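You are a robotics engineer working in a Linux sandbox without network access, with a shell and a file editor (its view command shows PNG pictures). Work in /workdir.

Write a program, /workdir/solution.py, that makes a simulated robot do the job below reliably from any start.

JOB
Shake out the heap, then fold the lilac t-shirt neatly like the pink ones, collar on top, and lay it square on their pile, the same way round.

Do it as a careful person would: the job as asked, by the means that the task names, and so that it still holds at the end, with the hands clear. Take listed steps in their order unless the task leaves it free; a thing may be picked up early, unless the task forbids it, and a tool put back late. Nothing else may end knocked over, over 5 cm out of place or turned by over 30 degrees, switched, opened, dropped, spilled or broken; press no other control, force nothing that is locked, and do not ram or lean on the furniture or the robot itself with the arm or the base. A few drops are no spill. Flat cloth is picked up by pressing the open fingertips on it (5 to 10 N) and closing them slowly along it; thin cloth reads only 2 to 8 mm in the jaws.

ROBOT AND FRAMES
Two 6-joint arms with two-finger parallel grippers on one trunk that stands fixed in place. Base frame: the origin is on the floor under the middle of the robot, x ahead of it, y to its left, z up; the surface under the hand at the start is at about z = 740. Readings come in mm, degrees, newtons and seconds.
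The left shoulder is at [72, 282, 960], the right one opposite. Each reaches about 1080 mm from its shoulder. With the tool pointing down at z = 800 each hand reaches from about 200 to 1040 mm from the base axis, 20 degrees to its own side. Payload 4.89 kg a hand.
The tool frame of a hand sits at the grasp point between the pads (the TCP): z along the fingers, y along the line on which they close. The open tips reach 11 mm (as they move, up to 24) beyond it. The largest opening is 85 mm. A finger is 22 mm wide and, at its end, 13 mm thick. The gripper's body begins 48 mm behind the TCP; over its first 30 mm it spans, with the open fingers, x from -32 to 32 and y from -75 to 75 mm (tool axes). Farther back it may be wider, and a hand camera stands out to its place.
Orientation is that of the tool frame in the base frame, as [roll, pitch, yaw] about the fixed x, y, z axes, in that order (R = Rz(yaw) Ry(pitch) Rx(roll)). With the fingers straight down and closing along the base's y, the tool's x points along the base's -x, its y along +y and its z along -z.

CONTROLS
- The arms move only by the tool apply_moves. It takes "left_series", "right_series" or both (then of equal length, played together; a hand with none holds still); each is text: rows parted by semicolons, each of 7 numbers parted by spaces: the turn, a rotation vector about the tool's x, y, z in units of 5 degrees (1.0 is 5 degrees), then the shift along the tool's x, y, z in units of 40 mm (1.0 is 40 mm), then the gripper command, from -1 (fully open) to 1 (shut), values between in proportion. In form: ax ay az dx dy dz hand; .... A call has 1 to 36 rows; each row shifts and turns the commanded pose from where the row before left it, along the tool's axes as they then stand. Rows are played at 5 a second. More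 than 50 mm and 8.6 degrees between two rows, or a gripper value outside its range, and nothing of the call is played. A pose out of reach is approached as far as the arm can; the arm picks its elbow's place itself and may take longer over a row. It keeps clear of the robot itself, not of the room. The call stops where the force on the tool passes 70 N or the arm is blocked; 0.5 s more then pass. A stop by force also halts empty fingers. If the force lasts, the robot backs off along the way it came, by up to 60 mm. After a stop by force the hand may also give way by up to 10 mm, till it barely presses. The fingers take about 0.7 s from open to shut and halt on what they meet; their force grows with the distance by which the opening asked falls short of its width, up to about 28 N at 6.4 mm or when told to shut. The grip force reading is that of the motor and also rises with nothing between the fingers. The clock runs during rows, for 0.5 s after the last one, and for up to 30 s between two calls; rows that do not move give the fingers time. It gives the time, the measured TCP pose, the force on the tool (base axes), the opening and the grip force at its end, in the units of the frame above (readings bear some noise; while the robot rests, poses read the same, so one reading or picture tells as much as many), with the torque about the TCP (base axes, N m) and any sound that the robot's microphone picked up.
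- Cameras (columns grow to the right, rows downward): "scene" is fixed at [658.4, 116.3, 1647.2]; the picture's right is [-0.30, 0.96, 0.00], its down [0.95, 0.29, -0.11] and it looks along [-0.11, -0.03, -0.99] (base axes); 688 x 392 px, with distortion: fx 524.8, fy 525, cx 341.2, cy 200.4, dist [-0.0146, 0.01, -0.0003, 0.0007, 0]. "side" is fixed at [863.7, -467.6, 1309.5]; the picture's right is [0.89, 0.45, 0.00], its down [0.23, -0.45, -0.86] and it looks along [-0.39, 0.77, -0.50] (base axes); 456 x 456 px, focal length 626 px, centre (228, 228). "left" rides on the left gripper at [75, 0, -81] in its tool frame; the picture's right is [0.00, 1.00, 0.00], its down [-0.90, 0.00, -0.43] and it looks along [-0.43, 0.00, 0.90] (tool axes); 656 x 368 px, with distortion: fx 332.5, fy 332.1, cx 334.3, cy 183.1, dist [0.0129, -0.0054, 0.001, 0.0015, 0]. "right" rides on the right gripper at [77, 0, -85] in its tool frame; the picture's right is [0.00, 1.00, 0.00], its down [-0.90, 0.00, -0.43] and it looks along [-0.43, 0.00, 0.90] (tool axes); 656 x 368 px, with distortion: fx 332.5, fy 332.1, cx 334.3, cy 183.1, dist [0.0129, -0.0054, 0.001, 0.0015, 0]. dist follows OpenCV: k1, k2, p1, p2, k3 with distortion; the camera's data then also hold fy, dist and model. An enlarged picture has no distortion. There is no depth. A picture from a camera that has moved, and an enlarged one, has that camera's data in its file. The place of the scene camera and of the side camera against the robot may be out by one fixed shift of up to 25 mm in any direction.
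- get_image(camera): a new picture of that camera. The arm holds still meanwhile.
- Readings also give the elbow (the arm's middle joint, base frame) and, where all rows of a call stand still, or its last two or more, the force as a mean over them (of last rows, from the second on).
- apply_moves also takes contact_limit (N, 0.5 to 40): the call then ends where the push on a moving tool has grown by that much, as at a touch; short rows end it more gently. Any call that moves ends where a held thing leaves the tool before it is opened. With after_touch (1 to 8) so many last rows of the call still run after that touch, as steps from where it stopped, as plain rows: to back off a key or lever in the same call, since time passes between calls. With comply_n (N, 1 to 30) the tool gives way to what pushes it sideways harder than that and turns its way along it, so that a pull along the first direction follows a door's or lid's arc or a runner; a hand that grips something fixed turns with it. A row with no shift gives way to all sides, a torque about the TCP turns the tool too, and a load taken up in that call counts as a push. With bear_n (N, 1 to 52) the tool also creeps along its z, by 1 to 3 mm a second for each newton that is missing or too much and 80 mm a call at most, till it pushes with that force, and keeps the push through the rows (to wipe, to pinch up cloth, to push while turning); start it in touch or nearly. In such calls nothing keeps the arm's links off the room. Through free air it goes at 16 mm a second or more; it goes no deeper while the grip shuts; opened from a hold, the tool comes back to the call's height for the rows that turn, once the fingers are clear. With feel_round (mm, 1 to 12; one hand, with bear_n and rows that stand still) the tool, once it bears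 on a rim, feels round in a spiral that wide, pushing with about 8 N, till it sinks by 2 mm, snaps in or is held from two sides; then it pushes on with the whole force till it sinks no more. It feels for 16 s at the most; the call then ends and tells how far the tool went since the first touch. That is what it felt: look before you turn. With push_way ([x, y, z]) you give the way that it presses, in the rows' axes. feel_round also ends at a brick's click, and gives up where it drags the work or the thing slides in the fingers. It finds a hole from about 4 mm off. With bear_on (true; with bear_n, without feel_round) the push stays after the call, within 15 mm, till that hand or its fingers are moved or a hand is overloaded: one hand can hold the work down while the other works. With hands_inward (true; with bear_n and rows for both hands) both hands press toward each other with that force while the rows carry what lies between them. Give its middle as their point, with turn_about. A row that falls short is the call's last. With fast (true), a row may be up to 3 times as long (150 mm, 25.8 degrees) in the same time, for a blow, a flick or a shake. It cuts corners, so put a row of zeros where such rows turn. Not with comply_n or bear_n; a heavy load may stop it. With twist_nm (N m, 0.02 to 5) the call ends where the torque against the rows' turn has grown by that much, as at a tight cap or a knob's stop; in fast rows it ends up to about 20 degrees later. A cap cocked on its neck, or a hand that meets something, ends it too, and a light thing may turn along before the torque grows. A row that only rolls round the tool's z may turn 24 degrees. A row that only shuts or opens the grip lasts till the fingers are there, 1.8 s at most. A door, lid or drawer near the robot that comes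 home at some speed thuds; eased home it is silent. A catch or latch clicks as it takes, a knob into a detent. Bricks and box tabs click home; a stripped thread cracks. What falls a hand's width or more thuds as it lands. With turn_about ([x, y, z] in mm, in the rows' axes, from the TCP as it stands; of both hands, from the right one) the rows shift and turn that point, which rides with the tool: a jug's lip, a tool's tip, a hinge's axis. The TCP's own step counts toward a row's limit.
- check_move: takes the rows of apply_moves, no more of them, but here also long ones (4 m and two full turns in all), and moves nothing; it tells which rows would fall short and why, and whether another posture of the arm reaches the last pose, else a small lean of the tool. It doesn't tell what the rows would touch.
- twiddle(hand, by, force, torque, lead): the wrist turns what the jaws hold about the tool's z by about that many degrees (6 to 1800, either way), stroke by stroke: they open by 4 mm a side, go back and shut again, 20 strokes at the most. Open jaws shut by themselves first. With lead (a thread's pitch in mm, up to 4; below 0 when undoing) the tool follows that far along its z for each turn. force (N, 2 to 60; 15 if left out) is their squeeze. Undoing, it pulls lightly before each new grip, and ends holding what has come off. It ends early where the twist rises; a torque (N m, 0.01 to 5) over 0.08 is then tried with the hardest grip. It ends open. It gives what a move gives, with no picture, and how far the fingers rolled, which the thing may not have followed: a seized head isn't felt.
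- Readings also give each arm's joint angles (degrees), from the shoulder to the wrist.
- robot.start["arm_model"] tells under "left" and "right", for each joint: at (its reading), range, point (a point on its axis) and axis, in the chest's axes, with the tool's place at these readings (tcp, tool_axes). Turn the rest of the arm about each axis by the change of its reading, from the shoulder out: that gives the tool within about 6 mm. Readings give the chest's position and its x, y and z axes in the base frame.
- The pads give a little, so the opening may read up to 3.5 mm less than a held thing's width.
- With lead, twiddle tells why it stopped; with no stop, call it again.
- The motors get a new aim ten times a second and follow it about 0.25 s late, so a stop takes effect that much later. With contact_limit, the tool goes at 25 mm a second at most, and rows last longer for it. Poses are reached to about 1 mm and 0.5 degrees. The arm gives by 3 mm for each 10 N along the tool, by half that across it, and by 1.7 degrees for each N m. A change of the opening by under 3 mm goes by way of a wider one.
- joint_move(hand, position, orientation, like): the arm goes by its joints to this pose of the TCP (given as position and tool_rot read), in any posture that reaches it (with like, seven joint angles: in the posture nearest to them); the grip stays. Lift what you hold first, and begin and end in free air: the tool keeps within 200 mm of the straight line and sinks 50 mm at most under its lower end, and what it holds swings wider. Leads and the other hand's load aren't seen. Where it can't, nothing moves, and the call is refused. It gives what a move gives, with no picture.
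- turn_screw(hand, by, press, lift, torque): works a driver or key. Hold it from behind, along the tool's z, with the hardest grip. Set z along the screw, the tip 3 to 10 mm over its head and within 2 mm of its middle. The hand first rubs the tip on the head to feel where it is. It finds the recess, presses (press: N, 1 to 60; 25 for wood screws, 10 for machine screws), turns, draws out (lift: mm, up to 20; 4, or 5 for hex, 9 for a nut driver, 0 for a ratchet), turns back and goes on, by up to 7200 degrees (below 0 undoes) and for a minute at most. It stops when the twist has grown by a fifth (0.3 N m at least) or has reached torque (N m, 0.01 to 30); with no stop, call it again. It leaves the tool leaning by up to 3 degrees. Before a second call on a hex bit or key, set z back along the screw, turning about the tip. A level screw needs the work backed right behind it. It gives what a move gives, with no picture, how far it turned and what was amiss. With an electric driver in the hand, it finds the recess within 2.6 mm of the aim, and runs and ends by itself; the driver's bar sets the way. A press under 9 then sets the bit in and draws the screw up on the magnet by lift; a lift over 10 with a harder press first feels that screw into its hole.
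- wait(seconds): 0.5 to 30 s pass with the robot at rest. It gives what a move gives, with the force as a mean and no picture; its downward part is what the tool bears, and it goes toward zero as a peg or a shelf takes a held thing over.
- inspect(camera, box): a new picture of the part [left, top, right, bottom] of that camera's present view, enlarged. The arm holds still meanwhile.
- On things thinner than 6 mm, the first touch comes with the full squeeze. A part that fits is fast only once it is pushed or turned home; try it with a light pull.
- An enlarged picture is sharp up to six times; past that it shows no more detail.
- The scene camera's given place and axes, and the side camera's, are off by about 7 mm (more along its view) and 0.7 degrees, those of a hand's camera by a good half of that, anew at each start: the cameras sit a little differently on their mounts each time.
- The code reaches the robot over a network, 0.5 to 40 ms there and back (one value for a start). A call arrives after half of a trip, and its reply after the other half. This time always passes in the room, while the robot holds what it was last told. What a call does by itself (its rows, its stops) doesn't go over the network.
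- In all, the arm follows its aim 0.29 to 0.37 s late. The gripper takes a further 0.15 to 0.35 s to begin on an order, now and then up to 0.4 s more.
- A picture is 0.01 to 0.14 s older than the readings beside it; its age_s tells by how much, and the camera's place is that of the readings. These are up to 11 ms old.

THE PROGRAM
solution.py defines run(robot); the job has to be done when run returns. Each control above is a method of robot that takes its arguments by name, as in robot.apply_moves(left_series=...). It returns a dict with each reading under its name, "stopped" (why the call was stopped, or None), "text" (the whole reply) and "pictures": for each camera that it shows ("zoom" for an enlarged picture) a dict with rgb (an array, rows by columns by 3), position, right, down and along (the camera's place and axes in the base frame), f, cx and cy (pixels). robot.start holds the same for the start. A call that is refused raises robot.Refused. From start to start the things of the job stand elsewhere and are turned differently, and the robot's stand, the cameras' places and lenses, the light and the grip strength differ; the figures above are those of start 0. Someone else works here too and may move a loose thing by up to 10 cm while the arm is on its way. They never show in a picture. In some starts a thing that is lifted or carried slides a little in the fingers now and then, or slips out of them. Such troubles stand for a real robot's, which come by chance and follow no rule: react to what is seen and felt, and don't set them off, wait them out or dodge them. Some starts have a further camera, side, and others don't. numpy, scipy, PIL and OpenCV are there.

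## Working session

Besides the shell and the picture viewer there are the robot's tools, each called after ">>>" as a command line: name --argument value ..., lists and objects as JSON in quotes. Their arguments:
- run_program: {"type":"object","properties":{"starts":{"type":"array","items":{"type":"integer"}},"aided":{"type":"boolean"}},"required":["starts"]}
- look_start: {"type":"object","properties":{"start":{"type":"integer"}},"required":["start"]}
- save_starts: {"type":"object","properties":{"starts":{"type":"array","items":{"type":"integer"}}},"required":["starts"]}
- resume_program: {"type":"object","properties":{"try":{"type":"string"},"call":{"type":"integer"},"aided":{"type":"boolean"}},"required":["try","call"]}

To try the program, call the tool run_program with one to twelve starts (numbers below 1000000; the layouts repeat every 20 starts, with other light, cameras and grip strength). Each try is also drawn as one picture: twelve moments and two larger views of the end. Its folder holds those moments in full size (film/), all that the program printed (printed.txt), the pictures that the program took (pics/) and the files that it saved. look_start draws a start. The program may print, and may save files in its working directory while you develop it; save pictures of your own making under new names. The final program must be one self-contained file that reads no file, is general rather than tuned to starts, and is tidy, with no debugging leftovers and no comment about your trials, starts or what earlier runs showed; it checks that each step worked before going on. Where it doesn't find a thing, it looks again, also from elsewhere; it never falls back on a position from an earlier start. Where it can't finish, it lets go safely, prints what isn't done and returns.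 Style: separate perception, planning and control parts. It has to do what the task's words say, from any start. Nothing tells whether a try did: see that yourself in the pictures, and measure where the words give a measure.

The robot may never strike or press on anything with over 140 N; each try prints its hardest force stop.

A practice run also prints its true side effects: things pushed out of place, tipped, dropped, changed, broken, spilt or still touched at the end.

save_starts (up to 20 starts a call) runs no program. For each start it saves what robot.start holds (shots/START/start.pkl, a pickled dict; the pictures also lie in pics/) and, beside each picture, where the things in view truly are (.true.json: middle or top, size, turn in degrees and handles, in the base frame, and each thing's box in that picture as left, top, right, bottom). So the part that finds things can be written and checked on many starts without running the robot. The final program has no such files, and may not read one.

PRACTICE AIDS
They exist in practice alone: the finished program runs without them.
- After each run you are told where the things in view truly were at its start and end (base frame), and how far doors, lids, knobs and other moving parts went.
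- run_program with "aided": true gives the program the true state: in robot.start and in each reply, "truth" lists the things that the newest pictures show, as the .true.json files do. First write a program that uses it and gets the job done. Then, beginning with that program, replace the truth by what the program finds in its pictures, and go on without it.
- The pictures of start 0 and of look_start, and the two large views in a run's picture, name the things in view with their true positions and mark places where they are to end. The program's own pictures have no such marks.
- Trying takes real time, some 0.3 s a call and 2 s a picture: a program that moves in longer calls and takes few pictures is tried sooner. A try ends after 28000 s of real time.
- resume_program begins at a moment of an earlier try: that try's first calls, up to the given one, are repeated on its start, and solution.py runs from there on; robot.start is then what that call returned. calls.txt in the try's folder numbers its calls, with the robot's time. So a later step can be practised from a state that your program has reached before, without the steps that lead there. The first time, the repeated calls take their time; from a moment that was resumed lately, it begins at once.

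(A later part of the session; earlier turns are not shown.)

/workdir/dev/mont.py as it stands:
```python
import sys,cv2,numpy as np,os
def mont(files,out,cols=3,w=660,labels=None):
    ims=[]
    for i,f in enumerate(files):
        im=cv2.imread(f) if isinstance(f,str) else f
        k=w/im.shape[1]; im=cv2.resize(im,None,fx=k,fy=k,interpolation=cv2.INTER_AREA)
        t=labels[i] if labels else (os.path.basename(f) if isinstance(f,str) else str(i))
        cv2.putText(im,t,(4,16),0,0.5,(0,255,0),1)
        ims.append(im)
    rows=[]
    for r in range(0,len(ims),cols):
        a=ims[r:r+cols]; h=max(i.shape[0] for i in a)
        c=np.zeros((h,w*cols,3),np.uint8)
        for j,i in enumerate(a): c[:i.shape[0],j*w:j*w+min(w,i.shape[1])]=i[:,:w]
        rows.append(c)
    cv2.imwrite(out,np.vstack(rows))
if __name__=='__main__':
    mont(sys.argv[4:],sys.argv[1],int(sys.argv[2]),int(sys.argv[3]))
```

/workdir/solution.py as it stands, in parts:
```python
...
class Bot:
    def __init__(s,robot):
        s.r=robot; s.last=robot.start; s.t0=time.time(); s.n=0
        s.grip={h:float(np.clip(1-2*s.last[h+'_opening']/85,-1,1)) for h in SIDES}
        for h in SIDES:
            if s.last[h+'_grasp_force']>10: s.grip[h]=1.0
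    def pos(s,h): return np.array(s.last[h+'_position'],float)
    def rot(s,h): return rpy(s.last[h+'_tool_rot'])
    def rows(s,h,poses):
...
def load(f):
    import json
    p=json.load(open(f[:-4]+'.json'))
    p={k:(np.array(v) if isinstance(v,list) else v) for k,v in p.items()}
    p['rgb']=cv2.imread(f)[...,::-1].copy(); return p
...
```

View /workdir/tmp/a.jpg

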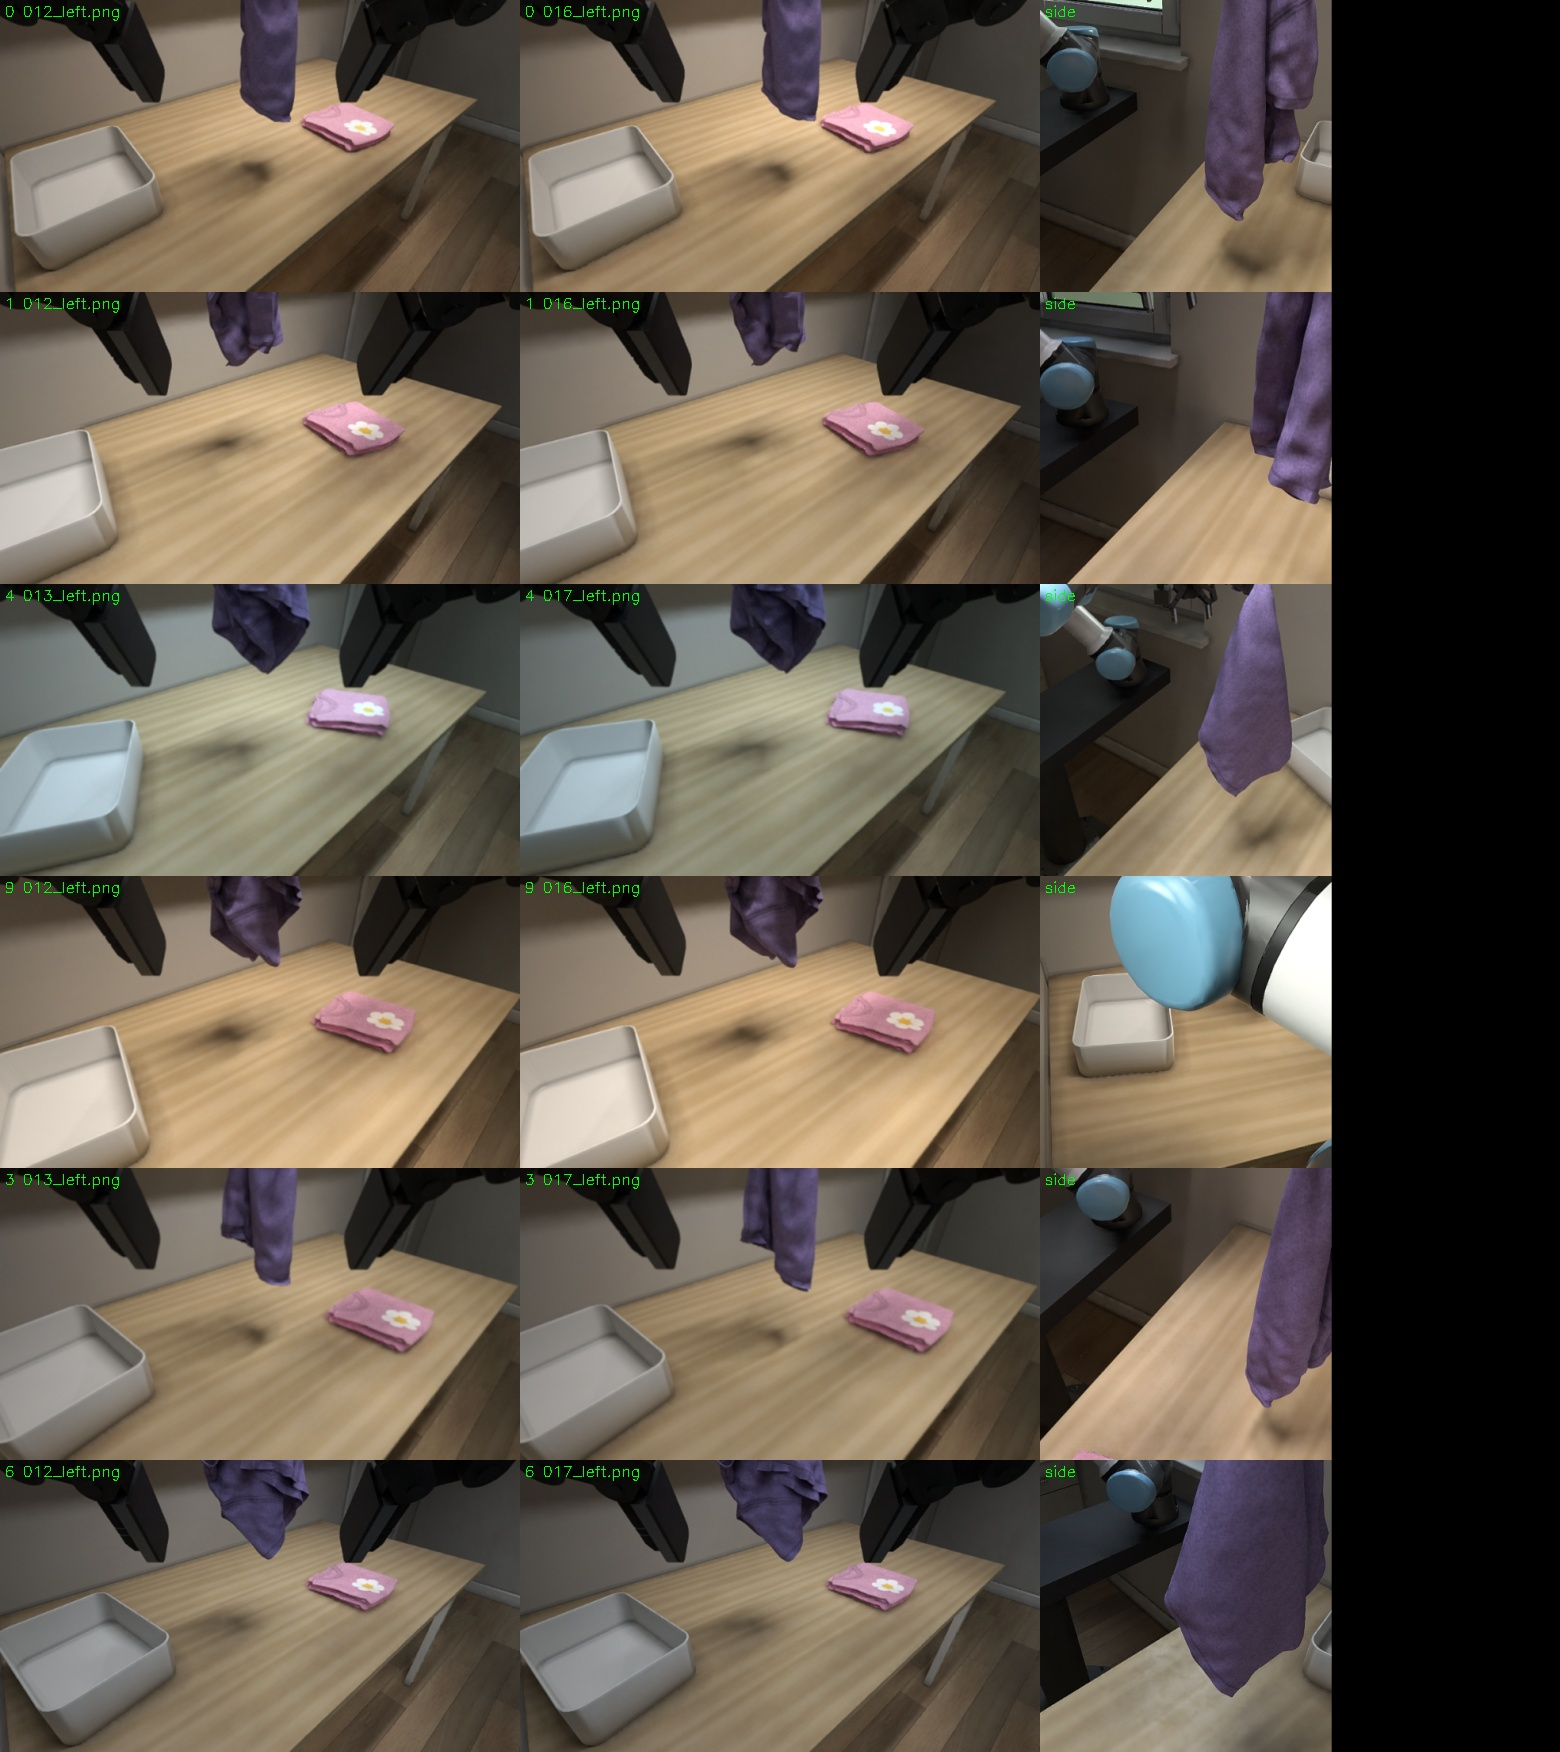

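```bash
mkdir -p /workdir/src; cd /workdir
cat > src/a_head.py <<'E'
"""Shake out the lilac t-shirt, fold it like the pink ones and lay it on their pile.

Lengths are in mm and angles in degrees, in the robot's base frame.
Parts: geometry, perception, planning, control, and the job itself.
"""
import itertools
from dataclasses import dataclass, field, replace

import cv2
import numpy as np
from scipy import ndimage, optimize
from scipy.spatial.transform import Rotation

HANDS = ("left", "right")
OTHER = {"left": "right", "right": "left"}
OUTWARD = {"left": 1.0, "right": -1.0}
UP = np.array([0.0, 0.0, 1.0])
TABLE_Z = 740.0
FULL_OPENING = 85.0
TIP = 24.0


class Trouble(Exception):
    """A step did not work; the job may look again and go on."""


# --------------------------------------------------------------------------
# Geometry
# --------------------------------------------------------------------------

def unit(v):
    v = np.asarray(v, float)
    return v / max(np.linalg.norm(v), 1e-9)


def heading(v):
    return float(np.degrees(np.arctan2(v[1], v[0])))


def direction(angle):
    return np.array([np.cos(np.radians(angle)), np.sin(np.radians(angle))])


def left_of(v):
    return np.array([-v[1], v[0]])


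def wrap(angle, period=360.0):
    return (angle + period / 2) % period - period / 2


def at(xy, height):
    """The point at this height over the table."""
    return np.array([xy[0], xy[1], TABLE_Z + height])


def distance(a, b):
    return float(np.linalg.norm(np.asarray(a, float) - b))


def tool_rotation(yaw, lean):
    """Fingers down, turned by yaw, then leaning by the level vector lean (degrees)."""
    yaw, lean = np.atleast_1d(yaw), np.atleast_2d(lean)
    tilt = np.radians(np.c_[lean[:, 1], -lean[:, 0], np.zeros(len(lean))])
    spin = np.radians(np.c_[np.zeros((len(yaw), 2)), yaw])
    return Rotation.from_rotvec(tilt) * Rotation.from_rotvec(spin) * Rotation.from_rotvec([0, np.pi, 0])


def yaw_and_lean(rotation):
    fingers = rotation.apply(UP)
    lean = unit(fingers[:2]) * np.degrees(np.arccos(np.clip(-fingers[2], -1, 1)))
    spin = tool_rotation(0.0, lean)[0].inv() * rotation
    return -float(np.degrees(spin.as_rotvec()[2])), lean


@dataclass
class Box:
    """An upright box on the table; its length runs along the angle."""
    centre: np.ndarray
    angle: float
    length: float
    width: float
    height: float

    def local(self, xy):
        along = direction(self.angle)
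        return (np.asarray(xy)[..., :2] - self.centre) @ np.array([along, left_of(along)]).T

    def point(self, along, across):
        axis = direction(self.angle)
        return self.centre + along * axis + across * left_of(axis)

    def level_gap(self, xy):
        out = np.abs(self.local(xy)) - [self.length / 2, self.width / 2]
        return np.linalg.norm(np.maximum(out, 0), axis=-1) + np.minimum(out.max(-1), 0)

    def gap(self, points):
        side, above = self.level_gap(points), points[..., 2] - TABLE_Z - self.height
        return np.hypot(np.maximum(side, 0), np.maximum(above, 0)) + np.minimum(np.maximum(side, above), 0)


@dataclass
class Room:
    """The table's near edge, the wall on its left, and what stands on it."""
    edge: float = 300.0
    wall: float = 580.0
    pile: Box = None
    basket: Box = None

    def boxes(self):
        return [box for box in (self.pile, self.basket) if box is not None]

    def free(self, xy):
        """How far these places on the table are from anything in the way."""
        xy = np.asarray(xy, float)
        gaps = [xy[..., 0] - self.edge, self.wall - xy[..., 1]]
        return np.min(gaps + [box.level_gap(xy) for box in self.boxes()], axis=0)

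E
cat > src/d_plan.py <<'E'

# --------------------------------------------------------------------------
# Planning: arms
# --------------------------------------------------------------------------

@dataclass
class Pose:
    """Where the shut fingertips are, how the hand is turned, and the opening asked."""
    tip: np.ndarray
    yaw: float
    lean: np.ndarray = field(default_factory=lambda: np.zeros(2))
    opening: float = 0.0
    freedom: str = "any"

    def between(self, other, share):
        def mix(a, b):
            return a + share * (np.asarray(b, float) - a)
        return replace(other, tip=mix(self.tip, other.tip), yaw=float(mix(self.yaw, other.yaw)),
                       lean=mix(self.lean, other.lean))

    def raised(self, by, **changes):
        return replace(self, tip=self.tip + by * UP, **changes)

    def rotation(self):
        return tool_rotation(self.yaw, self.lean)[0]


class Arm:
    """Kinematics of one arm, and a hull of spheres round its links."""
    UPPER, FORE, INSET, WRIST, HAND = 425.0, 392.0, 134.0, 100.0, 242.0
    RADII = np.array([62] * 3 + [64] * 2 + [50] * 4 + [48] * 3 + [46] * 5 + [42, 30, 30, 32, 26, 14], float)

    def __init__(self, side, start):
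        self.out = OUTWARD[side]
        self.base = np.add(start["chest position"], start["arm_model"][side]["point"][0])

    def bearing(self, xy):
        """The heading of the arm's plane when the hand is over this place."""
        reach = np.asarray(xy[:2]) - self.base[:2]
        return heading(reach) + self.out * np.degrees(np.arcsin(min(self.INSET / np.linalg.norm(reach), 1)))

    def posture(self, tips, yaws, leans):
        """For each pose: how strained the joints are (0 is at ease), and the hull's centres."""
        frames = tool_rotation(yaws, leans).as_matrix()
        x, y, z = frames[..., 0], frames[..., 1], frames[..., 2]
        tcp = tips - TIP * z
        centre = tcp - self.HAND * z
        reach = centre - self.base
        radius = np.maximum(np.hypot(reach[:, 0], reach[:, 1]), self.INSET + 1)
        turn = np.arctan2(reach[:, 1], reach[:, 0]) + self.out * np.arcsin(self.INSET / radius)
        ahead = np.c_[np.cos(turn), np.sin(turn), np.zeros(len(turn))]
        axis = np.cross(UP, ahead)
        link = np.cross(z, axis)
        link /= np.maximum(np.linalg.norm(link, axis=1, keepdims=True), 1e-6)
        wrist = reach - self.WRIST * link
        u, v = np.sum(wrist * ahead, 1), wrist[:, 2]
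        span = np.hypot(u, v)
        cosine = (span ** 2 + self.UPPER ** 2 - self.FORE ** 2) / (2 * self.UPPER * span)
        shoulder = np.arctan2(u, v) - np.arccos(np.clip(cosine, -1, 1))
        elbow = self.base + self.UPPER * (np.sin(shoulder)[:, None] * ahead + np.cos(shoulder)[:, None] * UP)
        wrist = self.base + u[:, None] * ahead + v[:, None] * UP
        fore = wrist - elbow
        pitch = np.degrees(np.arctan2(np.sum(fore * ahead, 1), fore[:, 2])
                           - np.arctan2(np.sum(link * ahead, 1), link[:, 2])) + 90
        swing = np.degrees(np.arcsin(np.clip(np.sum(z * axis, 1), -1, 1)))
        roll = np.degrees(np.arctan2(np.sum(np.cross(-link, x) * z, 1), -np.sum(link * x, 1)))
        expected = np.degrees(turn) - yaws
        roll = expected + wrap(roll - expected)
        strain = np.max([(span - 780) / 30, (330 - span) / 60, (np.abs(swing) - 50) / 18, (np.abs(roll) - 155) / 15,
                         (pitch - 195) / 20, (15 - pitch) / 20, (260 - radius) / 50], axis=0)
        inward = -self.out * axis
        hull = [self.base + 138 * inward + share * (elbow - self.base) for share in (0.25, 0.5, 0.75)]
        hull += [elbow + 150 * inward, elbow + 20 * inward]
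        hull += [elbow + 7 * inward + share * fore for share in (0.2, 0.4, 0.6, 0.8)]
        hull += [wrist + step * inward for step in (-10, 65, 134)]
        hull += [centre - 115 * link, centre - 50 * link, centre - 15 * z, centre + 50 * z, centre + 105 * z]
        hull += [tcp - 85 * z, tcp - 45 * z + 36 * y, tcp - 45 * z - 36 * y,
                 tcp - 88 * z + 80 * x, tcp - 85 * z - 48 * x, tcp - 5 * z]
        return np.maximum(strain, 0), np.stack(hull, 1)


class Planner:
    """Picks the hands' lean along given ways so that the arms reach and stay clear."""
    LEANS = np.array([[0.0, 0.0]] + [size * direction(angle) for size in (10, 20, 30, 40, 52, 64, 76)
                                     for angle in range(0, 360, 20)])
    PITCHES = np.array([0.0, 8, -8, 16, -16, 24, -24, 32, -32, 40, -40, 48, -48])
    LIMIT = 1.0

    def __init__(self, start, room):
        self.arms = {side: Arm(side, start) for side in HANDS}
        self.room = room

    def _options(self, pose):
        if pose.freedom == "none":
            return np.array([pose.lean], float)
        if pose.freedom == "pitch":
            return np.outer(self.PITCHES, direction(pose.yaw))
        return np.vstack([pose.lean, self.LEANS])

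    def _room_risk(self, hull):
        radii, room = Arm.RADII, self.room
        sill = np.where(hull[..., 0] < 350, 45, 0)
        risk = [(70 - (room.wall - sill - hull[..., 1] - radii)) / 50,
                (60 - (room.edge + 800 - hull[..., 0] - radii)) / 40]
        over_table = np.hypot(np.maximum(room.edge - hull[..., 0], 0), np.maximum(hull[..., 2] - TABLE_Z, 0))
        risk.append((14 - (over_table - radii)) / 12)
        risk += [(margin - (box.gap(hull) - radii)) / (margin - least)
                 for box, margin, least in ((room.pile, 14, 2), (room.basket, 35, 12)) if box is not None]
        risk = np.max(risk, axis=0)
        if room.basket is not None:
            risk[:, -1] = (35 - room.basket.gap(hull[:, -1]) + radii[-1]) / 23
        else:
            risk[:, -1] = 0
        return np.maximum(risk.max(1), 0)

    @staticmethod
    def _arm_risk(hull, other):
        gaps = np.linalg.norm(hull[:, :, None] - other[..., None, :, :], axis=-1) - Arm.RADII[:, None] - Arm.RADII
        return np.maximum((45 - gaps.min((1, 2))) / 35, 0)

    def _choose_leans(self, side, way, others):
        """Cheapest sequence of leans, by dynamic programming; the first pose stays."""
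        total, before, back, options = np.zeros(1), np.array([way[0].lean]), [], []
        for pose, other in zip(way[1:], others[1:]):
            leans = self._options(pose)
            count = len(leans)
            strain, hull = self.arms[side].posture(np.tile(pose.tip, (count, 1)), np.full(count, pose.yaw), leans)
            risk = np.maximum(strain, self._room_risk(hull))
            if other is not None:
                risk = np.maximum(risk, self._arm_risk(hull, other))
            cost = 6 * risk ** 2 + 40 * np.maximum(risk - 0.7, 0) + np.sum((leans - pose.lean) ** 2, 1) / 40 ** 2
            steps = total + np.sum((leans[:, None] - before) ** 2, -1) / 22 ** 2
            back.append(steps.argmin(1))
            options.append(leans)
            total, before = steps.min(1) + cost, leans
        pick, chosen = int(total.argmin()), []
        for pose, leans, source in zip(way[:0:-1], options[::-1], back[::-1]):
            chosen.append(replace(pose, lean=leans[pick]))
            pick = source[pick]
        return [way[0]] + chosen[::-1]

    def _hull(self, side, way):
        return self.arms[side].posture(np.array([p.tip for p in way]), np.array([p.yaw for p in way]),
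                                       np.array([p.lean for p in way]))

    def plan(self, now, goals):
        """Ways of equal length for both hands through their goals, and the worst risk on them."""
        count = len(next(iter(goals.values())))
        ways = {side: [now[side]] for side in HANDS}
        for index in range(count):
            last = {side: ways[side][-1] for side in HANDS}
            ends = {side: goals[side][index] if side in goals else replace(now[side], freedom="none") for side in HANDS}
            parts = max(int(np.ceil(max(distance(ends[s].tip, last[s].tip) / 130, abs(ends[s].yaw - last[s].yaw) / 45, 1)))
                        for s in HANDS)
            for side in HANDS:
                still = ends[side].freedom == "none" and distance(ends[side].tip, last[side].tip) < 1
                ways[side] += [replace(last[side].between(ends[side], k / parts), freedom="none" if still else "any")
                               for k in range(1, parts)] + [ends[side]]
        chosen = {side: ways[side] if side not in goals else None for side in HANDS}
        order = list(goals)
        for side in order + order[:len(order) - 1]:
            other = chosen[OTHER[side]]
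            others = [None] * len(ways[side]) if other is None else self._hull(OTHER[side], other)[1]
            chosen[side] = self._choose_leans(side, ways[side], others)
        return chosen, self.risk(chosen, order)

    def risk(self, ways, moving):
        fine = {side: [a.between(b, share) for a, b in zip(way, way[1:]) for share in (0.5, 1.0)]
                for side, way in ways.items()}
        postures = {side: self._hull(side, fine[side]) for side in HANDS}
        risks = [self._arm_risk(postures["left"][1], postures["right"][1])]
        for side in moving:
            risks += [postures[side][0], self._room_risk(postures[side][1])]
        return float(np.max(risks))

E
cat > src/b_see.py <<'E'

# --------------------------------------------------------------------------
# Perception: pictures seen from above
# --------------------------------------------------------------------------

CELL = 2.0
MAP_X, MAP_Y = np.meshgrid(np.arange(200.0, 1300.0, CELL), np.arange(-700.0, 800.0, CELL), indexing="ij")
MAP_ORIGIN = np.array([MAP_X[0, 0], MAP_Y[0, 0]])
MAP_XY = np.stack([MAP_X, MAP_Y], -1)
WOOD = np.array([1.22, 1.0, 0.72])


def cells(xy):
    return (np.asarray(xy, float) - MAP_ORIGIN) / CELL


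def places(mask):
    return np.argwhere(mask) * CELL + MAP_ORIGIN


def sample(image, xy, order=1):
    rows, columns = np.moveaxis(cells(xy), -1, 0)
    return ndimage.map_coordinates(image, [rows, columns], order=order, mode="nearest")


def disc(radius):
    size = 2 * int(round(radius / CELL)) + 1
    return cv2.getStructuringElement(cv2.MORPH_ELLIPSE, (size, size))


def morph(mask, operation, radius):
    return cv2.morphologyEx(mask.astype(np.uint8), operation, disc(radius)) > 0


def largest(mask):
    count, labels, stats, _ = cv2.connectedComponentsWithStats(mask.astype(np.uint8))
    return labels == 1 + np.argmax(stats[1:, cv2.CC_STAT_AREA]) if count > 1 else np.zeros_like(mask, bool)


def area(mask):
    return float(mask.sum()) * CELL ** 2


def project(picture, points):
    rays = points - picture["position"]
    depth = np.maximum(rays @ picture["along"], 1.0)
    x, y = rays @ picture["right"] / depth, rays @ picture["down"] / depth
    if picture.get("dist") is not None:
        k1, k2, p1, p2, k3 = picture["dist"]
        r2 = np.minimum(x * x + y * y, 3.0)
        gain = 1 + r2 * (k1 + r2 * (k2 + r2 * k3))
        x, y = x * gain + 2 * p1 * x * y + p2 * (r2 + 2 * x * x), y * gain + p1 * (r2 + 2 * y * y) + 2 * p2 * x * y
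    return picture["cx"] + picture["f"] * x, picture["cy"] + picture.get("fy", picture["f"]) * y


def finger_mask(picture, reading, side):
    """The pixels of a hand camera's picture that its own fingers may hide."""
    frame = Rotation.from_euler("xyz", reading[side + "_tool_rot"], degrees=True)
    half = reading[side + "_opening"] / 2
    mask = np.zeros(picture["rgb"].shape[:2], np.uint8)
    tip = TIP - 13 * (half / 42.5) ** 3
    for sign in (1, -1):
        for low, high, thick, wide in ((-32, tip + 4, 18, 15), (-60, tip - 42, 40, 24)):
            corners = [[x, sign * y, z] for x in (-wide, wide) for y in (half - 4, half + thick) for z in (low, high)]
            pixels = np.stack(project(picture, frame.apply(corners) + reading[side + "_position"]), -1)
            cv2.fillConvexPoly(mask, cv2.convexHull(np.clip(pixels, -3000, 3000).astype(np.int32)), 1)
    return mask > 0


@dataclass
class View:
    """A picture with the pixels that the robot's own fingers hide, and its colour balance."""
    picture: dict
    hidden: np.ndarray
    balance: np.ndarray = field(default_factory=lambda: np.ones(3))

    def from_above(self, height):
        """Colours on the level at this height over the table, and where they are seen."""
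        points = np.dstack([MAP_XY, np.full(MAP_X.shape, TABLE_Z + height)])
        u, v = (a.astype(np.float32) for a in project(self.picture, points))
        colours = cv2.remap(self.picture["rgb"], u, v, cv2.INTER_LINEAR).astype(np.float32)
        clear = np.pad(~self.hidden[2:-2, 2:-2], 2).astype(np.uint8)
        return colours * self.balance.astype(np.float32), cv2.remap(clear, u, v, cv2.INTER_NEAREST) > 0


def tints(colours):
    """Red and blue against green, as logarithms, and the brightness."""
    smooth = cv2.GaussianBlur(colours, (0, 0), 0.8) + 4
    return np.log(smooth[..., 0] / smooth[..., 1]), np.log(smooth[..., 2] / smooth[..., 1]), smooth.mean(-1)


def colour_balance(view):
    """Gains that give the table top, the commonest bright warm colour, a set tint."""
    colours, seen = replace(view, balance=np.ones(3)).from_above(0)
    red, blue, light = tints(colours)
    top = seen & (MAP_X > 520) & (MAP_X < 1000) & (MAP_Y < 560) & (red - blue > 0.12) & (blue < -0.05) & (light > 50)
    if top.sum() < 2000:
        return np.ones(3)
    return WOOD / np.exp([np.median(red[top]), 0, np.median(blue[top])])


def is_lilac(colours):
    red, blue, light = tints(colours)
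    return (blue > 0.10) & (blue - red > -0.04) & (red > 0.0) & (light > 14)


def is_pink(colours):
    red, blue, light = tints(colours)
    return (red > 0.22) & (blue > -0.08) & (red - blue > 0.12) & (light > 35)


def is_grey(colours):
    red, blue, light = tints(colours)
    return (blue > -0.2) & (blue < 0.06) & (red < 0.17) & (red > -0.08) & (light > 45)


def agreed(views, height, test):
    """Where every view that sees the place finds the test true, and where any view sees."""
    yes, known = np.ones(MAP_X.shape, bool), np.zeros(MAP_X.shape, bool)
    for view in views:
        colours, seen = view.from_above(height)
        yes &= test(colours) | ~seen
        known |= seen
    return yes & known, known


# --------------------------------------------------------------------------
# Perception: the room
# --------------------------------------------------------------------------

def strongest_step(views, measure, region, axis):
    """The map line, within a region, across which a measure rises most in all views."""
    steps = []
    for view in views:
        colours, seen = view.from_above(0)
        values = np.where(seen & region, measure(colours), np.nan)
        steps.append(np.roll(values, -3, axis) - np.roll(values, 3, axis))
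    steps = np.concatenate(steps, 1 - axis)
    enough = np.isfinite(steps).sum(1 - axis) > 40
    if not enough.any():
        return None, 0.0
    profile = np.nanmedian(np.compress(enough, steps, axis), 1 - axis)
    best = np.flatnonzero(profile > 0.8 * profile.max()) if profile.max() > 0 else [0]
    best = [i for i in best if abs(i - profile.argmax()) < 6] or best
    return MAP_ORIGIN[axis] + CELL * np.flatnonzero(enough)[best].mean(), float(profile.max())


def find_edge(views):
    place, step = strongest_step(views, lambda c: np.log(tints(c)[2]), (MAP_X < 640) & (np.abs(MAP_Y) < 550), 0)
    return place if step > 0.1 else None


def find_wall(views, edge):
    strip = (MAP_X > edge + 15) & (MAP_X < edge + 200) & (MAP_Y > 450)
    place, step = strongest_step(views, lambda c: tints(c)[1] - 0.3 * np.log(tints(c)[2]), strip, 1)
    return place if step > 0.06 else None


def bounding_box(mask, height):
    centre, (length, width), angle = cv2.minAreaRect(places(mask).astype(np.float32))
    return Box(np.array(centre), angle, length, width, height)


def find_basket(views, room):
    height = 100.0
    grey, _ = agreed(views, height, is_grey)
    on_table = (MAP_X > room.edge + 60) & (MAP_X < room.edge + 760) & (MAP_Y < room.wall - 12)
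    blob = largest(morph(morph(grey & on_table, cv2.MORPH_CLOSE, 6), cv2.MORPH_OPEN, 30))
    return bounding_box(blob, height) if area(blob) > 15000 else None


def find_pile(views):
    """The top pink shirt; its angle points from the print to the collar."""
    height = 39.0
    pink, known = agreed(views, height, is_pink)
    pink = largest(morph(pink, cv2.MORPH_OPEN, 6))
    if area(pink) < 25000:
        return None
    whole = ndimage.binary_fill_holes(morph(pink, cv2.MORPH_CLOSE, 20))
    flower = largest(morph(whole & ~pink, cv2.MORPH_OPEN, 10))
    if area(flower) < 2000 or (morph(whole, cv2.MORPH_DILATE, 4) & ~known).sum() > 40:
        return None
    points = places(whole)
    centre = points.mean(0)
    rough = heading(centre - places(flower).mean(0))
    angles = rough + np.arange(-30, 30.1, 0.5)

    def extent(angle):
        local = Box(centre, angle, 0, 0, 0).local(points[::3])
        return np.percentile(local, [2, 98], axis=0)
    angle = min(angles, key=lambda a: np.prod(np.diff(extent(a), axis=0)))
    low, high = extent(angle)
    length, width = (high - low) / 0.95
    return Box(Box(centre, angle, 0, 0, 0).point(*(low + high) / 2), float(wrap(angle)), length, width, height + 2)

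E
cat > src/e_control.py <<'E'

# --------------------------------------------------------------------------
# Control
# --------------------------------------------------------------------------

def tip_shortfall(opening):
    """How much less far the fingertips reach at this opening than when shut."""
    return 57.15 - np.sqrt(57.15 ** 2 - max(opening / 2 - 5.1, 0) ** 2)


class Hands:
    """Plays planned ways on the robot and keeps its latest readings."""
    MAX_ROWS = 36

    def __init__(self, robot, planner):
        self.robot, self.planner, self.reading = robot, planner, robot.start
        self.asked = {side: 0.0 if self.opening(side) < 18 else self.opening(side) for side in HANDS}
        self.yaws = {side: planner.arms[side].bearing(robot.start[side + "_position"])
                     + OUTWARD[side] * robot.start[side + "_joint angles"][6] for side in HANDS}
        self.balance = {}

    def opening(self, side):
        return min(float(self.reading[side + "_opening"]), FULL_OPENING)

    def force(self, side):
        return np.array(self.reading[side + "_ft_force"], float)

    def _frame(self, side):
        return (np.array(self.reading[side + "_position"], float),
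                Rotation.from_euler("xyz", self.reading[side + "_tool_rot"], degrees=True))

    def pose(self, side):
        position, rotation = self._frame(side)
        yaw, lean = yaw_and_lean(rotation)
        yaw = self.yaws[side] + wrap(yaw - self.yaws[side])
        return Pose(position + TIP * rotation.apply(UP), yaw, lean, self.asked[side])

    def poses(self):
        return {side: self.pose(side) for side in HANDS}

    def _rows(self, side, poses):
        position, rotation = self._frame(side)
        rows = []
        for pose in poses:
            turned = pose.rotation()
            target = pose.tip - TIP * turned.apply(UP)
            turn = np.degrees((rotation.inv() * turned).as_rotvec()) / 5
            shift = rotation.inv().apply(target - position) / 40
            grip = np.clip(1 - 2 * pose.opening / FULL_OPENING, -1, 1)
            rows.append(" ".join(f"{value:.4f}" for value in (*turn, *shift, grip)))
            position, rotation = target, turned
        return "; ".join(rows)

    def play(self, tracks, **options):
        """One pose a row for each hand; raises Trouble where the robot stops short."""
        for first in range(0, len(next(iter(tracks.values()))), self.MAX_ROWS):
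            part = {side: poses[first:first + self.MAX_ROWS] for side, poses in tracks.items()}
            try:
                self.reading = self.robot.apply_moves(
                    **{side + "_series": self._rows(side, poses) for side, poses in part.items()}, **options)
            except self.robot.Refused as refusal:
                raise Trouble(f"a move was refused: {refusal}") from None
            for side, poses in part.items():
                self.asked[side] = poses[-1].opening
                self.yaws[side] = (self.planner.arms[side].bearing(self.reading[side + "_position"])
                                   + OUTWARD[side] * self.reading[side + "_joint angles"][6])
            if self.reading["stopped"]:
                raise Trouble(f"a move stopped: {self.reading['stopped']}")

    def follow(self, ways, moving, step=90.0):
        """Plays ways in rows of at most step mm."""
        fast = step > 44
        tracks = {side: [] for side in moving}
        for index in range(1, len(ways[moving[0]])):
            pairs = {side: ways[side][index - 1:index + 1] for side in moving}
            count = 1
            for a, b in pairs.values():
                turn = np.degrees((a.rotation().inv() * b.rotation()).magnitude())
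                length = distance(a.tip, b.tip) + np.radians(distance(a.lean, b.lean)) * TIP
                count = max(count, int(np.ceil(max(length / step, turn / (20 if fast else 7.5)) - 0.05)))
            for side, (a, b) in pairs.items():
                tracks[side] += [a.between(b, k / count) for k in range(1, count + 1)]
        self.play(tracks, **({"fast": True} if fast else {}))

    def move(self, step=90.0, **goals):
        """Takes hands through their goals (a pose or a list of them)."""
        goals = {side: goal if isinstance(goal, list) else [goal] for side, goal in goals.items()}
        ways, risk = self.planner.plan(self.poses(), goals)
        if risk > self.planner.LIMIT:
            raise Trouble("no clear way for the arms")
        self.follow(ways, list(goals), step)

    def grip(self, **openings):
        self.play({side: [replace(self.pose(side), opening=opening)] for side, opening in openings.items()})

    def look(self, side):
        reply = self.robot.get_image(camera=side)
        picture = reply["pictures"][side]
        view = View(picture, finger_mask(picture, self.reading, side))
        if side not in self.balance:
            self.balance[side] = colour_balance(view)
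        return replace(view, balance=self.balance[side])

E
cat > dev/debug.py <<'E'

# ---- development only ----
import time, pickle, traceback
_T0=time.time(); _N=[0]
def log(*a):
    with open('log.txt','a') as f: print('[%4.0f]'%(time.time()-_T0),*a,file=f)
def rnd(a): return np.round(np.asarray(a,float)).astype(int).tolist()
class Spy:
    def __init__(s,r): s.r=r; s.start=r.start; s.Refused=r.Refused; s.n=0; s.clock=r.start['clock']
    def __getattr__(s,name):
        fn=getattr(s.r,name)
        def call(**kw):
            t=time.time()
            try: L=fn(**kw)
            except s.r.Refused as e: log('REFUSED',name,e); raise
            s.n+=1
            if name=='apply_moves':
                k=[v for a,v in kw.items() if a.endswith('series')][0].count(';')+1
                extra=[l for l in L['text'].split('\n') if not l.startswith(('clock','left_','right_','chest','left joints','right joints'))]
                log('#%d t=%.1f (+%.1f, %.0fs) %d rows'%(s.n,L['clock'],L['clock']-s.clock,time.time()-t,k),{a:v for a,v in kw.items() if not a.endswith('series')} or '',
                    *['| %s %s f%s o%.1f g%.0f'%(h[0].upper(),rnd(L[h+'_position']),rnd(L[h+'_ft_force']),L[h+'_opening'],L[h+'_grasp_force']) for h in HANDS if h+'_series' in kw],*extra)
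                s.clock=L['clock']
            if L.get('truth'): s.truth=L['truth']
            return L
        return call
def dump(name,obj):
    _N[0]+=1
    with open('%02d_%s.pkl'%(_N[0],name),'wb') as f: pickle.dump(obj,f)
    log('dump %02d_%s'%(_N[0],name))
def dump_views(name,views,**more):
    dump(name,dict(views=[(v.picture,np.packbits(v.hidden),v.balance) for v in views],**more))
E
cat > dev/x1.py <<'E'
def run(robot):
    robot=Spy(robot); room=Room(); pl=Planner(robot.start,room); H=Hands(robot,pl)
    P=lambda x,y,z,yaw=0,lean=(0,0),o=85:Pose(np.array([x,y,z],float),yaw,np.array(lean,float),o,'none')
    views=[]
    for L,R in ((P(480,330,1230),P(500,-20,1230)),(P(650,380,1200,0,(0,0)),P(700,-260,1180,0,(-10,0))),(P(560,330,1180,0,(-25,0)),P(560,0,1180,0,(-25,0)))):
        ways,risk=pl.plan(H.poses(),dict(left=[L],right=[R])); log('risk',risk)
        H.follow(ways,list(HANDS))
        views+=[H.look('left'),H.look('right')]
    dump_views('survey',views,truth=robot.truth)
E
cat > build.sh <<'E'
#!/bin/sh
# usage: build.sh [dev files...]
cd /workdir; cat src/*.py "$@" > solution.py; python3 -c "import ast;ast.parse(open('solution.py').read())" && wc -l solution.py
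E
chmod +x build.sh; ./build.sh dev/debug.py dev/x1.py
python3 - <<'E'
import pickle,time,sys
sys.path.insert(0,'.')
from solution import *
s=pickle.load(open('shots/0/start.pkl','rb'))
class R: start=s
pl=Planner(s,Room()); H=Hands(R,pl); print(H.yaws,H.poses())
P=lambda x,y,z,yaw=0,lean=(0,0),o=85:Pose(np.array([x,y,z],float),yaw,np.array(lean,float),o,'none')
for L,Q in ((P(480,330,1230),P(500,-20,1230)),(P(650,380,1200,0,(0,0)),P(700,-260,1180,0,(-10,0))),(P(560,330,1180,0,(-25,0)),P(560,0,1180,0,(-25,0)))):
    t=time.time(); w,r=pl.plan(H.poses(),dict(left=[L],right=[Q])); print(r,time.time()-t,[(p.tip.round(),p.lean.round()) for p in w['right']])
r=tool_rotation(40.,[20,30])[0]; print(yaw_and_lean(r))
E
```

```text
631 solution.py
{'left': np.float64(-0.01234079256095999), 'right': np.float64(0.05033616936407981)} {'left': Pose(tip=array([460.8, 319.1, 998.4]), yaw=np.float64(2.6645352591003757e-15), lean=array([-0.,  0.]), opening=85.0, freedom='any'), 'right': Pose(tip=array([ 606.2, -176.8, 1052.1]), yaw=np.float64(7.105427357601002e-15), lean=array([ 0., -0.]), opening=85.0, freedom='any')}
0.455083731667836 0.0513153076171875 [(array([ 606., -177., 1052.]), array([ 0., -0.])), (array([ 553.,  -98., 1141.]), array([0., 0.])), (array([ 500.,  -20., 1230.]), array([0., 0.]))]
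0.8824094268973954 0.03299975395202637 [(array([ 606., -177., 1052.]), array([ 0., -0.])), (array([ 637., -205., 1095.]), array([-3.,  0.])), (array([ 669., -232., 1137.]), array([-7.,  0.])), (array([ 700., -260., 1180.]), array([-10.,   0.]))]
1.0373644613240838 0.017680883407592773 [(array([ 606., -177., 1052.]), array([ 0., -0.])), (array([ 583.,  -88., 1116.]), array([-12.,   0.])), (array([ 560.,    0., 1180.]), array([-25.,   0.]))]
(40.0, array([20., 30.]))
```

>>> run_program --starts '[0,1,2,4,7,9,10,11,13,14,16,17]' --aided true

```text
start 0: the program ran to its end; ended at 6 s after 9 calls; force stops 0; side effects: none; picture: runs/004_start0/film.png
truly, at the start (base frame, mm): lilac t-shirt middle [716.0, 115.0, 772.0]; folded pink t-shirt middle [703.0, -290.0, 771.0], turned -96.0 degrees; folded pink t-shirt middle [712.0, -292.0, 750.0], turned -98.0 degrees
truly, at the end (base frame, mm): lilac t-shirt middle [716.0, 115.0, 772.0]

start 1: the program ran to its end; ended at 6 s after 9 calls; force stops 0; side effects: none; picture: runs/004_start1/film.png
truly, at the start (base frame, mm): lilac t-shirt middle [646.0, 193.0, 772.0]; folded pink t-shirt middle [653.0, -238.0, 771.0], turned -102.0 degrees; folded pink t-shirt middle [662.0, -241.0, 750.0], turned -104.0 degrees
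truly, at the end (base frame, mm): lilac t-shirt middle [646.0, 193.0, 772.0]

start 2: the program ran to its end; ended at 8 s after 9 calls; force stops 0; side effects: none; picture: runs/004_start2/film.png
truly, at the start (base frame, mm): lilac t-shirt middle [642.0, 86.0, 772.0]; white laundry basket middle [780.0, 418.0, 790.0], turned 178.0 degrees; folded pink t-shirt middle [665.0, -301.0, 771.0], turned -112.0 degrees; folded pink t-shirt middle [675.0, -297.0, 750.0], turned -115.0 degrees
truly, at the end (base frame, mm): lilac t-shirt middle [642.0, 86.0, 772.0]

start 4: the program ran to its end; ended at 6 s after 9 calls; force stops 0; side effects: none; picture: runs/004_start4/film.png
truly, at the start (base frame, mm): lilac t-shirt middle [671.0, 151.0, 770.0]; folded pink t-shirt middle [684.0, -287.0, 771.0], turned -58.0 degrees; folded pink t-shirt middle [689.0, -278.0, 750.0], turned -60.0 degrees; white laundry basket middle [848.0, 452.0, 790.0], turned 155.0 degrees
truly, at the end (base frame, mm): lilac t-shirt middle [671.0, 151.0, 770.0]

start 7: the program ran to its end; ended at 6 s after 9 calls; force stops 0; side effects: none; picture: runs/004_start7/film.png
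truly, at the start (base frame, mm): lilac t-shirt middle [672.0, 198.0, 770.0]; folded pink t-shirt middle [682.0, -244.0, 771.0], turned -72.0 degrees; folded pink t-shirt middle [692.0, -230.0, 750.0], turned -75.0 degrees; white laundry basket middle [887.0, 501.0, 790.0], turned -169.0 degrees
truly, at the end (base frame, mm): lilac t-shirt middle [672.0, 198.0, 770.0]

start 9: the program ran to its end; ended at 6 s after 9 calls; force stops 0; side effects: none; picture: runs/004_start9/film.png
truly, at the start (base frame, mm): lilac t-shirt middle [577.0, 193.0, 770.0]; folded pink t-shirt middle [605.0, -225.0, 771.0], turned -77.0 degrees; folded pink t-shirt middle [616.0, -213.0, 750.0], turned -80.0 degrees; white laundry basket middle [788.0, 486.0, 790.0], turned 171.0 degrees
truly, at the end (base frame, mm): lilac t-shirt middle [577.0, 193.0, 770.0]

start 10: the program ran to its end; ended at 7 s after 9 calls; force stops 0; side effects: none; picture: runs/004_start10/film.png
truly, at the start (base frame, mm): lilac t-shirt middle [747.0, 150.0, 772.0]; folded pink t-shirt middle [779.0, -282.0, 771.0], turned -76.0 degrees; folded pink t-shirt middle [789.0, -269.0, 750.0], turned -78.0 degrees
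truly, at the end (base frame, mm): lilac t-shirt middle [747.0, 150.0, 772.0]

start 11: the program ran to its end; ended at 7 s after 9 calls; force stops 0; side effects: none; picture: runs/004_start11/film.png
truly, at the start (base frame, mm): lilac t-shirt middle [522.0, 204.0, 770.0]; folded pink t-shirt middle [496.0, -193.0, 771.0], turned -65.0 degrees; folded pink t-shirt middle [503.0, -185.0, 750.0], turned -68.0 degrees; white laundry basket middle [738.0, 486.0, 790.0], turned -166.0 degrees
truly, at the end (base frame, mm): lilac t-shirt middle [522.0, 204.0, 770.0]

start 13: the program ran to its end; ended at 7 s after 9 calls; force stops 0; side effects: none; picture: runs/004_start13/film.png
truly, at the start (base frame, mm): lilac t-shirt middle [625.0, 94.0, 770.0]; folded pink t-shirt middle [615.0, -298.0, 771.0], turned -64.0 degrees; folded pink t-shirt middle [622.0, -290.0, 750.0], turned -66.0 degrees; white laundry basket middle [815.0, 447.0, 790.0], turned 177.0 degrees
truly, at the end (base frame, mm): lilac t-shirt middle [625.0, 94.0, 770.0]

start 14: the program ran to its end; ended at 7 s after 9 calls; force stops 0; side effects: none; picture: runs/004_start14/film.png
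truly, at the start (base frame, mm): lilac t-shirt middle [575.0, 206.0, 770.0]; white laundry basket middle [728.0, 526.0, 790.0], turned 171.0 degrees; folded pink t-shirt middle [628.0, -253.0, 771.0], turned -88.0 degrees; folded pink t-shirt middle [637.0, -248.0, 750.0], turned -90.0 degrees
truly, at the end (base frame, mm): lilac t-shirt middle [575.0, 206.0, 770.0]

start 16: the program ran to its end; ended at 6 s after 9 calls; force stops 0; side effects: none; picture: runs/004_start16/film.png
truly, at the start (base frame, mm): lilac t-shirt middle [692.0, 137.0, 772.0]; folded pink t-shirt middle [674.0, -252.0, 771.0], turned -82.0 degrees; folded pink t-shirt middle [686.0, -241.0, 750.0], turned -85.0 degrees; white laundry basket middle [898.0, 431.0, 790.0], turned -163.0 degrees
truly, at the end (base frame, mm): lilac t-shirt middle [692.0, 137.0, 772.0]

start 17: the program ran to its end; ended at 7 s after 9 calls; force stops 0; side effects: none; picture: runs/004_start17/film.png
truly, at the start (base frame, mm): lilac t-shirt middle [609.0, 102.0, 772.0]; folded pink t-shirt middle [620.0, -298.0, 771.0], turned -88.0 degrees; folded pink t-shirt middle [629.0, -293.0, 750.0], turned -91.0 degrees
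truly, at the end (base frame, mm): lilac t-shirt middle [609.0, 102.0, 772.0]
```

```bash
cd /workdir; ls runs/004_start0; cat runs/004_start0/log.txt; cat > dev/lib.py <<'E'
import glob,pickle,sys,os
for _f in sorted(glob.glob('/workdir/src/*.py')): exec(compile(open(_f).read(),_f,'exec'))
sys.path.insert(0,'/workdir/dev')
from mont import mont
def loadv(f):
    d=pickle.load(open(f,'rb'))
    if 'views' in d:
        d['views']=[View(p,np.unpackbits(h)[:p['rgb'].shape[0]*p['rgb'].shape[1]].reshape(p['rgb'].shape[:2])>0,b) for p,h,b in d['views']]
    return d
def mosaic(views,h=0):
    acc=np.zeros(MAP_X.shape+(3,),np.float32); n=np.zeros(MAP_X.shape,bool)
    for v in views:
        c,s=v.from_above(h); m=s&~n; acc[m]=c[m]; n|=s
    return np.clip(acc[...,::-1],0,255).astype(np.uint8).copy()
def px(xy,k=1): 
    c=cells(xy); return tuple(int(round(v*k)) for v in (c[1],c[0]))
def drawbox(im,b,col):
    if b is None: return
    P=[b.point(a*b.length/2,c*b.width/2) for a,c in((1,1),(1,-1),(-1,-1),(-1,1))]
    cv2.polylines(im,[np.array([px(p) for p in P])],True,col,1); cv2.line(im,px(b.centre),px(b.point(100,0)),col,1)
def outline(im,m,col):
    cs,_=cv2.findContours(m.astype(np.uint8),cv2.RETR_LIST,cv2.CHAIN_APPROX_NONE); cv2.drawContours(im,cs,-1,col,1)
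def show(im,x0=200,x1=1300,y0=-700,y1=800):
    a,b=cells([x0,y0]).astype(int),cells([x1,y1]).astype(int)
    return im[max(a[0],0):b[0],max(a[1],0):b[1]][::-1,::-1].copy()
E
python3 - <<'E'
exec(open('dev/lib.py').read())
import time
ims=[];lab=[]
for s in [0, 1, 2, 4, 7, 9, 10, 11, 13, 14, 16, 17]:
    d=loadv(f'runs/004_start{s}/01_survey.pkl'); V=d['views']; t=time.time()
    e=find_edge(V); w=find_wall(V,e); room=Room(e,w); room.basket=find_basket(V,room); room.pile=find_pile([V[3]])
    b,p=room.basket,room.pile
    print(s,round(e),round(w),b and (b.centre.round(),round(b.angle),round(b.length),round(b.width)),p and (p.centre.round(),round(p.angle,1),round(p.length),round(p.width)),V[0].balance.round(2),V[1].balance.round(2),round(time.time()-t,1))
    im=mosaic(V[::-1][2:]+V[::-1][:2]); drawbox(im,b,(0,0,255)); drawbox(im,p,(255,0,0)); outline(im,agreed(V,20,is_lilac)[0],(0,255,0))
    cv2.line(im,px([e,-700]),px([e,w]),(0,255,255)); cv2.line(im,px([e+800,w]),px([e,w]),(0,255,255))
    ims.append(show(im)); lab.append(str(s))
mont(ims,'tmp/a.jpg',4,480,lab)
E
```

```text
01_survey.pkl
calls.txt
film
film.png
log.txt
pics
printed.txt
solution.py
[   0] risk 0.455083731667836
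[   1] #1 t=1.5 (+1.5, 1s) 4 rows {'fast': True} | L [481, 329, 1252] f[1, 0, 0] o85.0 g0 | R [501, -24, 1253] f[1, 0, 1] o85.4 g0
[   4] risk 0.8824094268973954
[   5] #4 t=4.6 (+3.1, 1s) 6 rows {'fast': True} | L [648, 380, 1224] f[0, 0, 0] o85.0 g0 | R [703, -253, 1203] f[0, 0, 0] o85.4 g0
[   7] risk 1.0373644613240838
[   8] #7 t=6.4 (+1.8, 1s) 6 rows {'fast': True} | L [570, 331, 1205] f[0, 0, 1] o85.0 g0 | R [570, -2, 1205] f[0, -1, 0] o85.4 g0
[  10] dump 01_survey
0 501 583 (array([876., 444.]), 89, 252, 302) (array([ 704., -299.]), -8.4, 223, 202) [1.04 1.   0.93] [1.02 1.   0.94] 1.4
1 399 683 (array([860., 529.]), 82, 271, 309) (array([ 654., -239.]), -13.1, 225, 200) [1.06 1.   0.92] [1.03 1.   0.92] 1.3
2 396 583 (array([776., 413.]), 87, 230, 303) (array([ 660., -305.]), -24.0, 223, 200) [1.06 1.   0.95] [1.03 1.   0.95] 1.2
4 453 638 (array([845., 465.]), 65, 271, 306) (array([ 689., -285.]), 30.7, 224, 202) [1.2  1.   0.84] [1.09 1.   0.92] 1.2
7 451 687 (array([874., 496.]), 11, 326, 232) (array([ 684., -249.]), 16.0, 224, 200) [1.07 1.   0.9 ] [1.04 1.   0.94] 1.2
9 347 685 (array([781., 488.]), 81, 245, 301) None [1.03 1.   0.95] [1.07 1.   0.92] 1.2
10 497 631 (array([925., 426.]), 3, 323, 227) (array([ 775., -277.]), 13.1, 222, 202) [1.06 1.   0.93] [1.07 1.   0.94] 1.3
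11 297 693 (array([732., 488.]), 14, 313, 233) None [1.03 1.   0.93] [1.03 1.   0.94] 1.2
13 393 581 (array([798., 447.]), 90, 242, 292) None [1.06 1.   0.92] [1.09 1.   0.9 ] 1.2
14 352 693 (array([733., 548.]), 83, 284, 307) None [1.06 1.   0.94] [1.07 1.   0.93] 1.2
16 446 639 (array([879., 448.]), 17, 325, 277) (array([ 671., -251.]), 5.8, 228, 203) [1.05 1.   0.96] [1.04 1.   0.96] 1.2
17 398 581 (array([870., 399.]), 87, 227, 317) None [1.04 1.   0.95] [1.04 1.   0.95] 1.3
```

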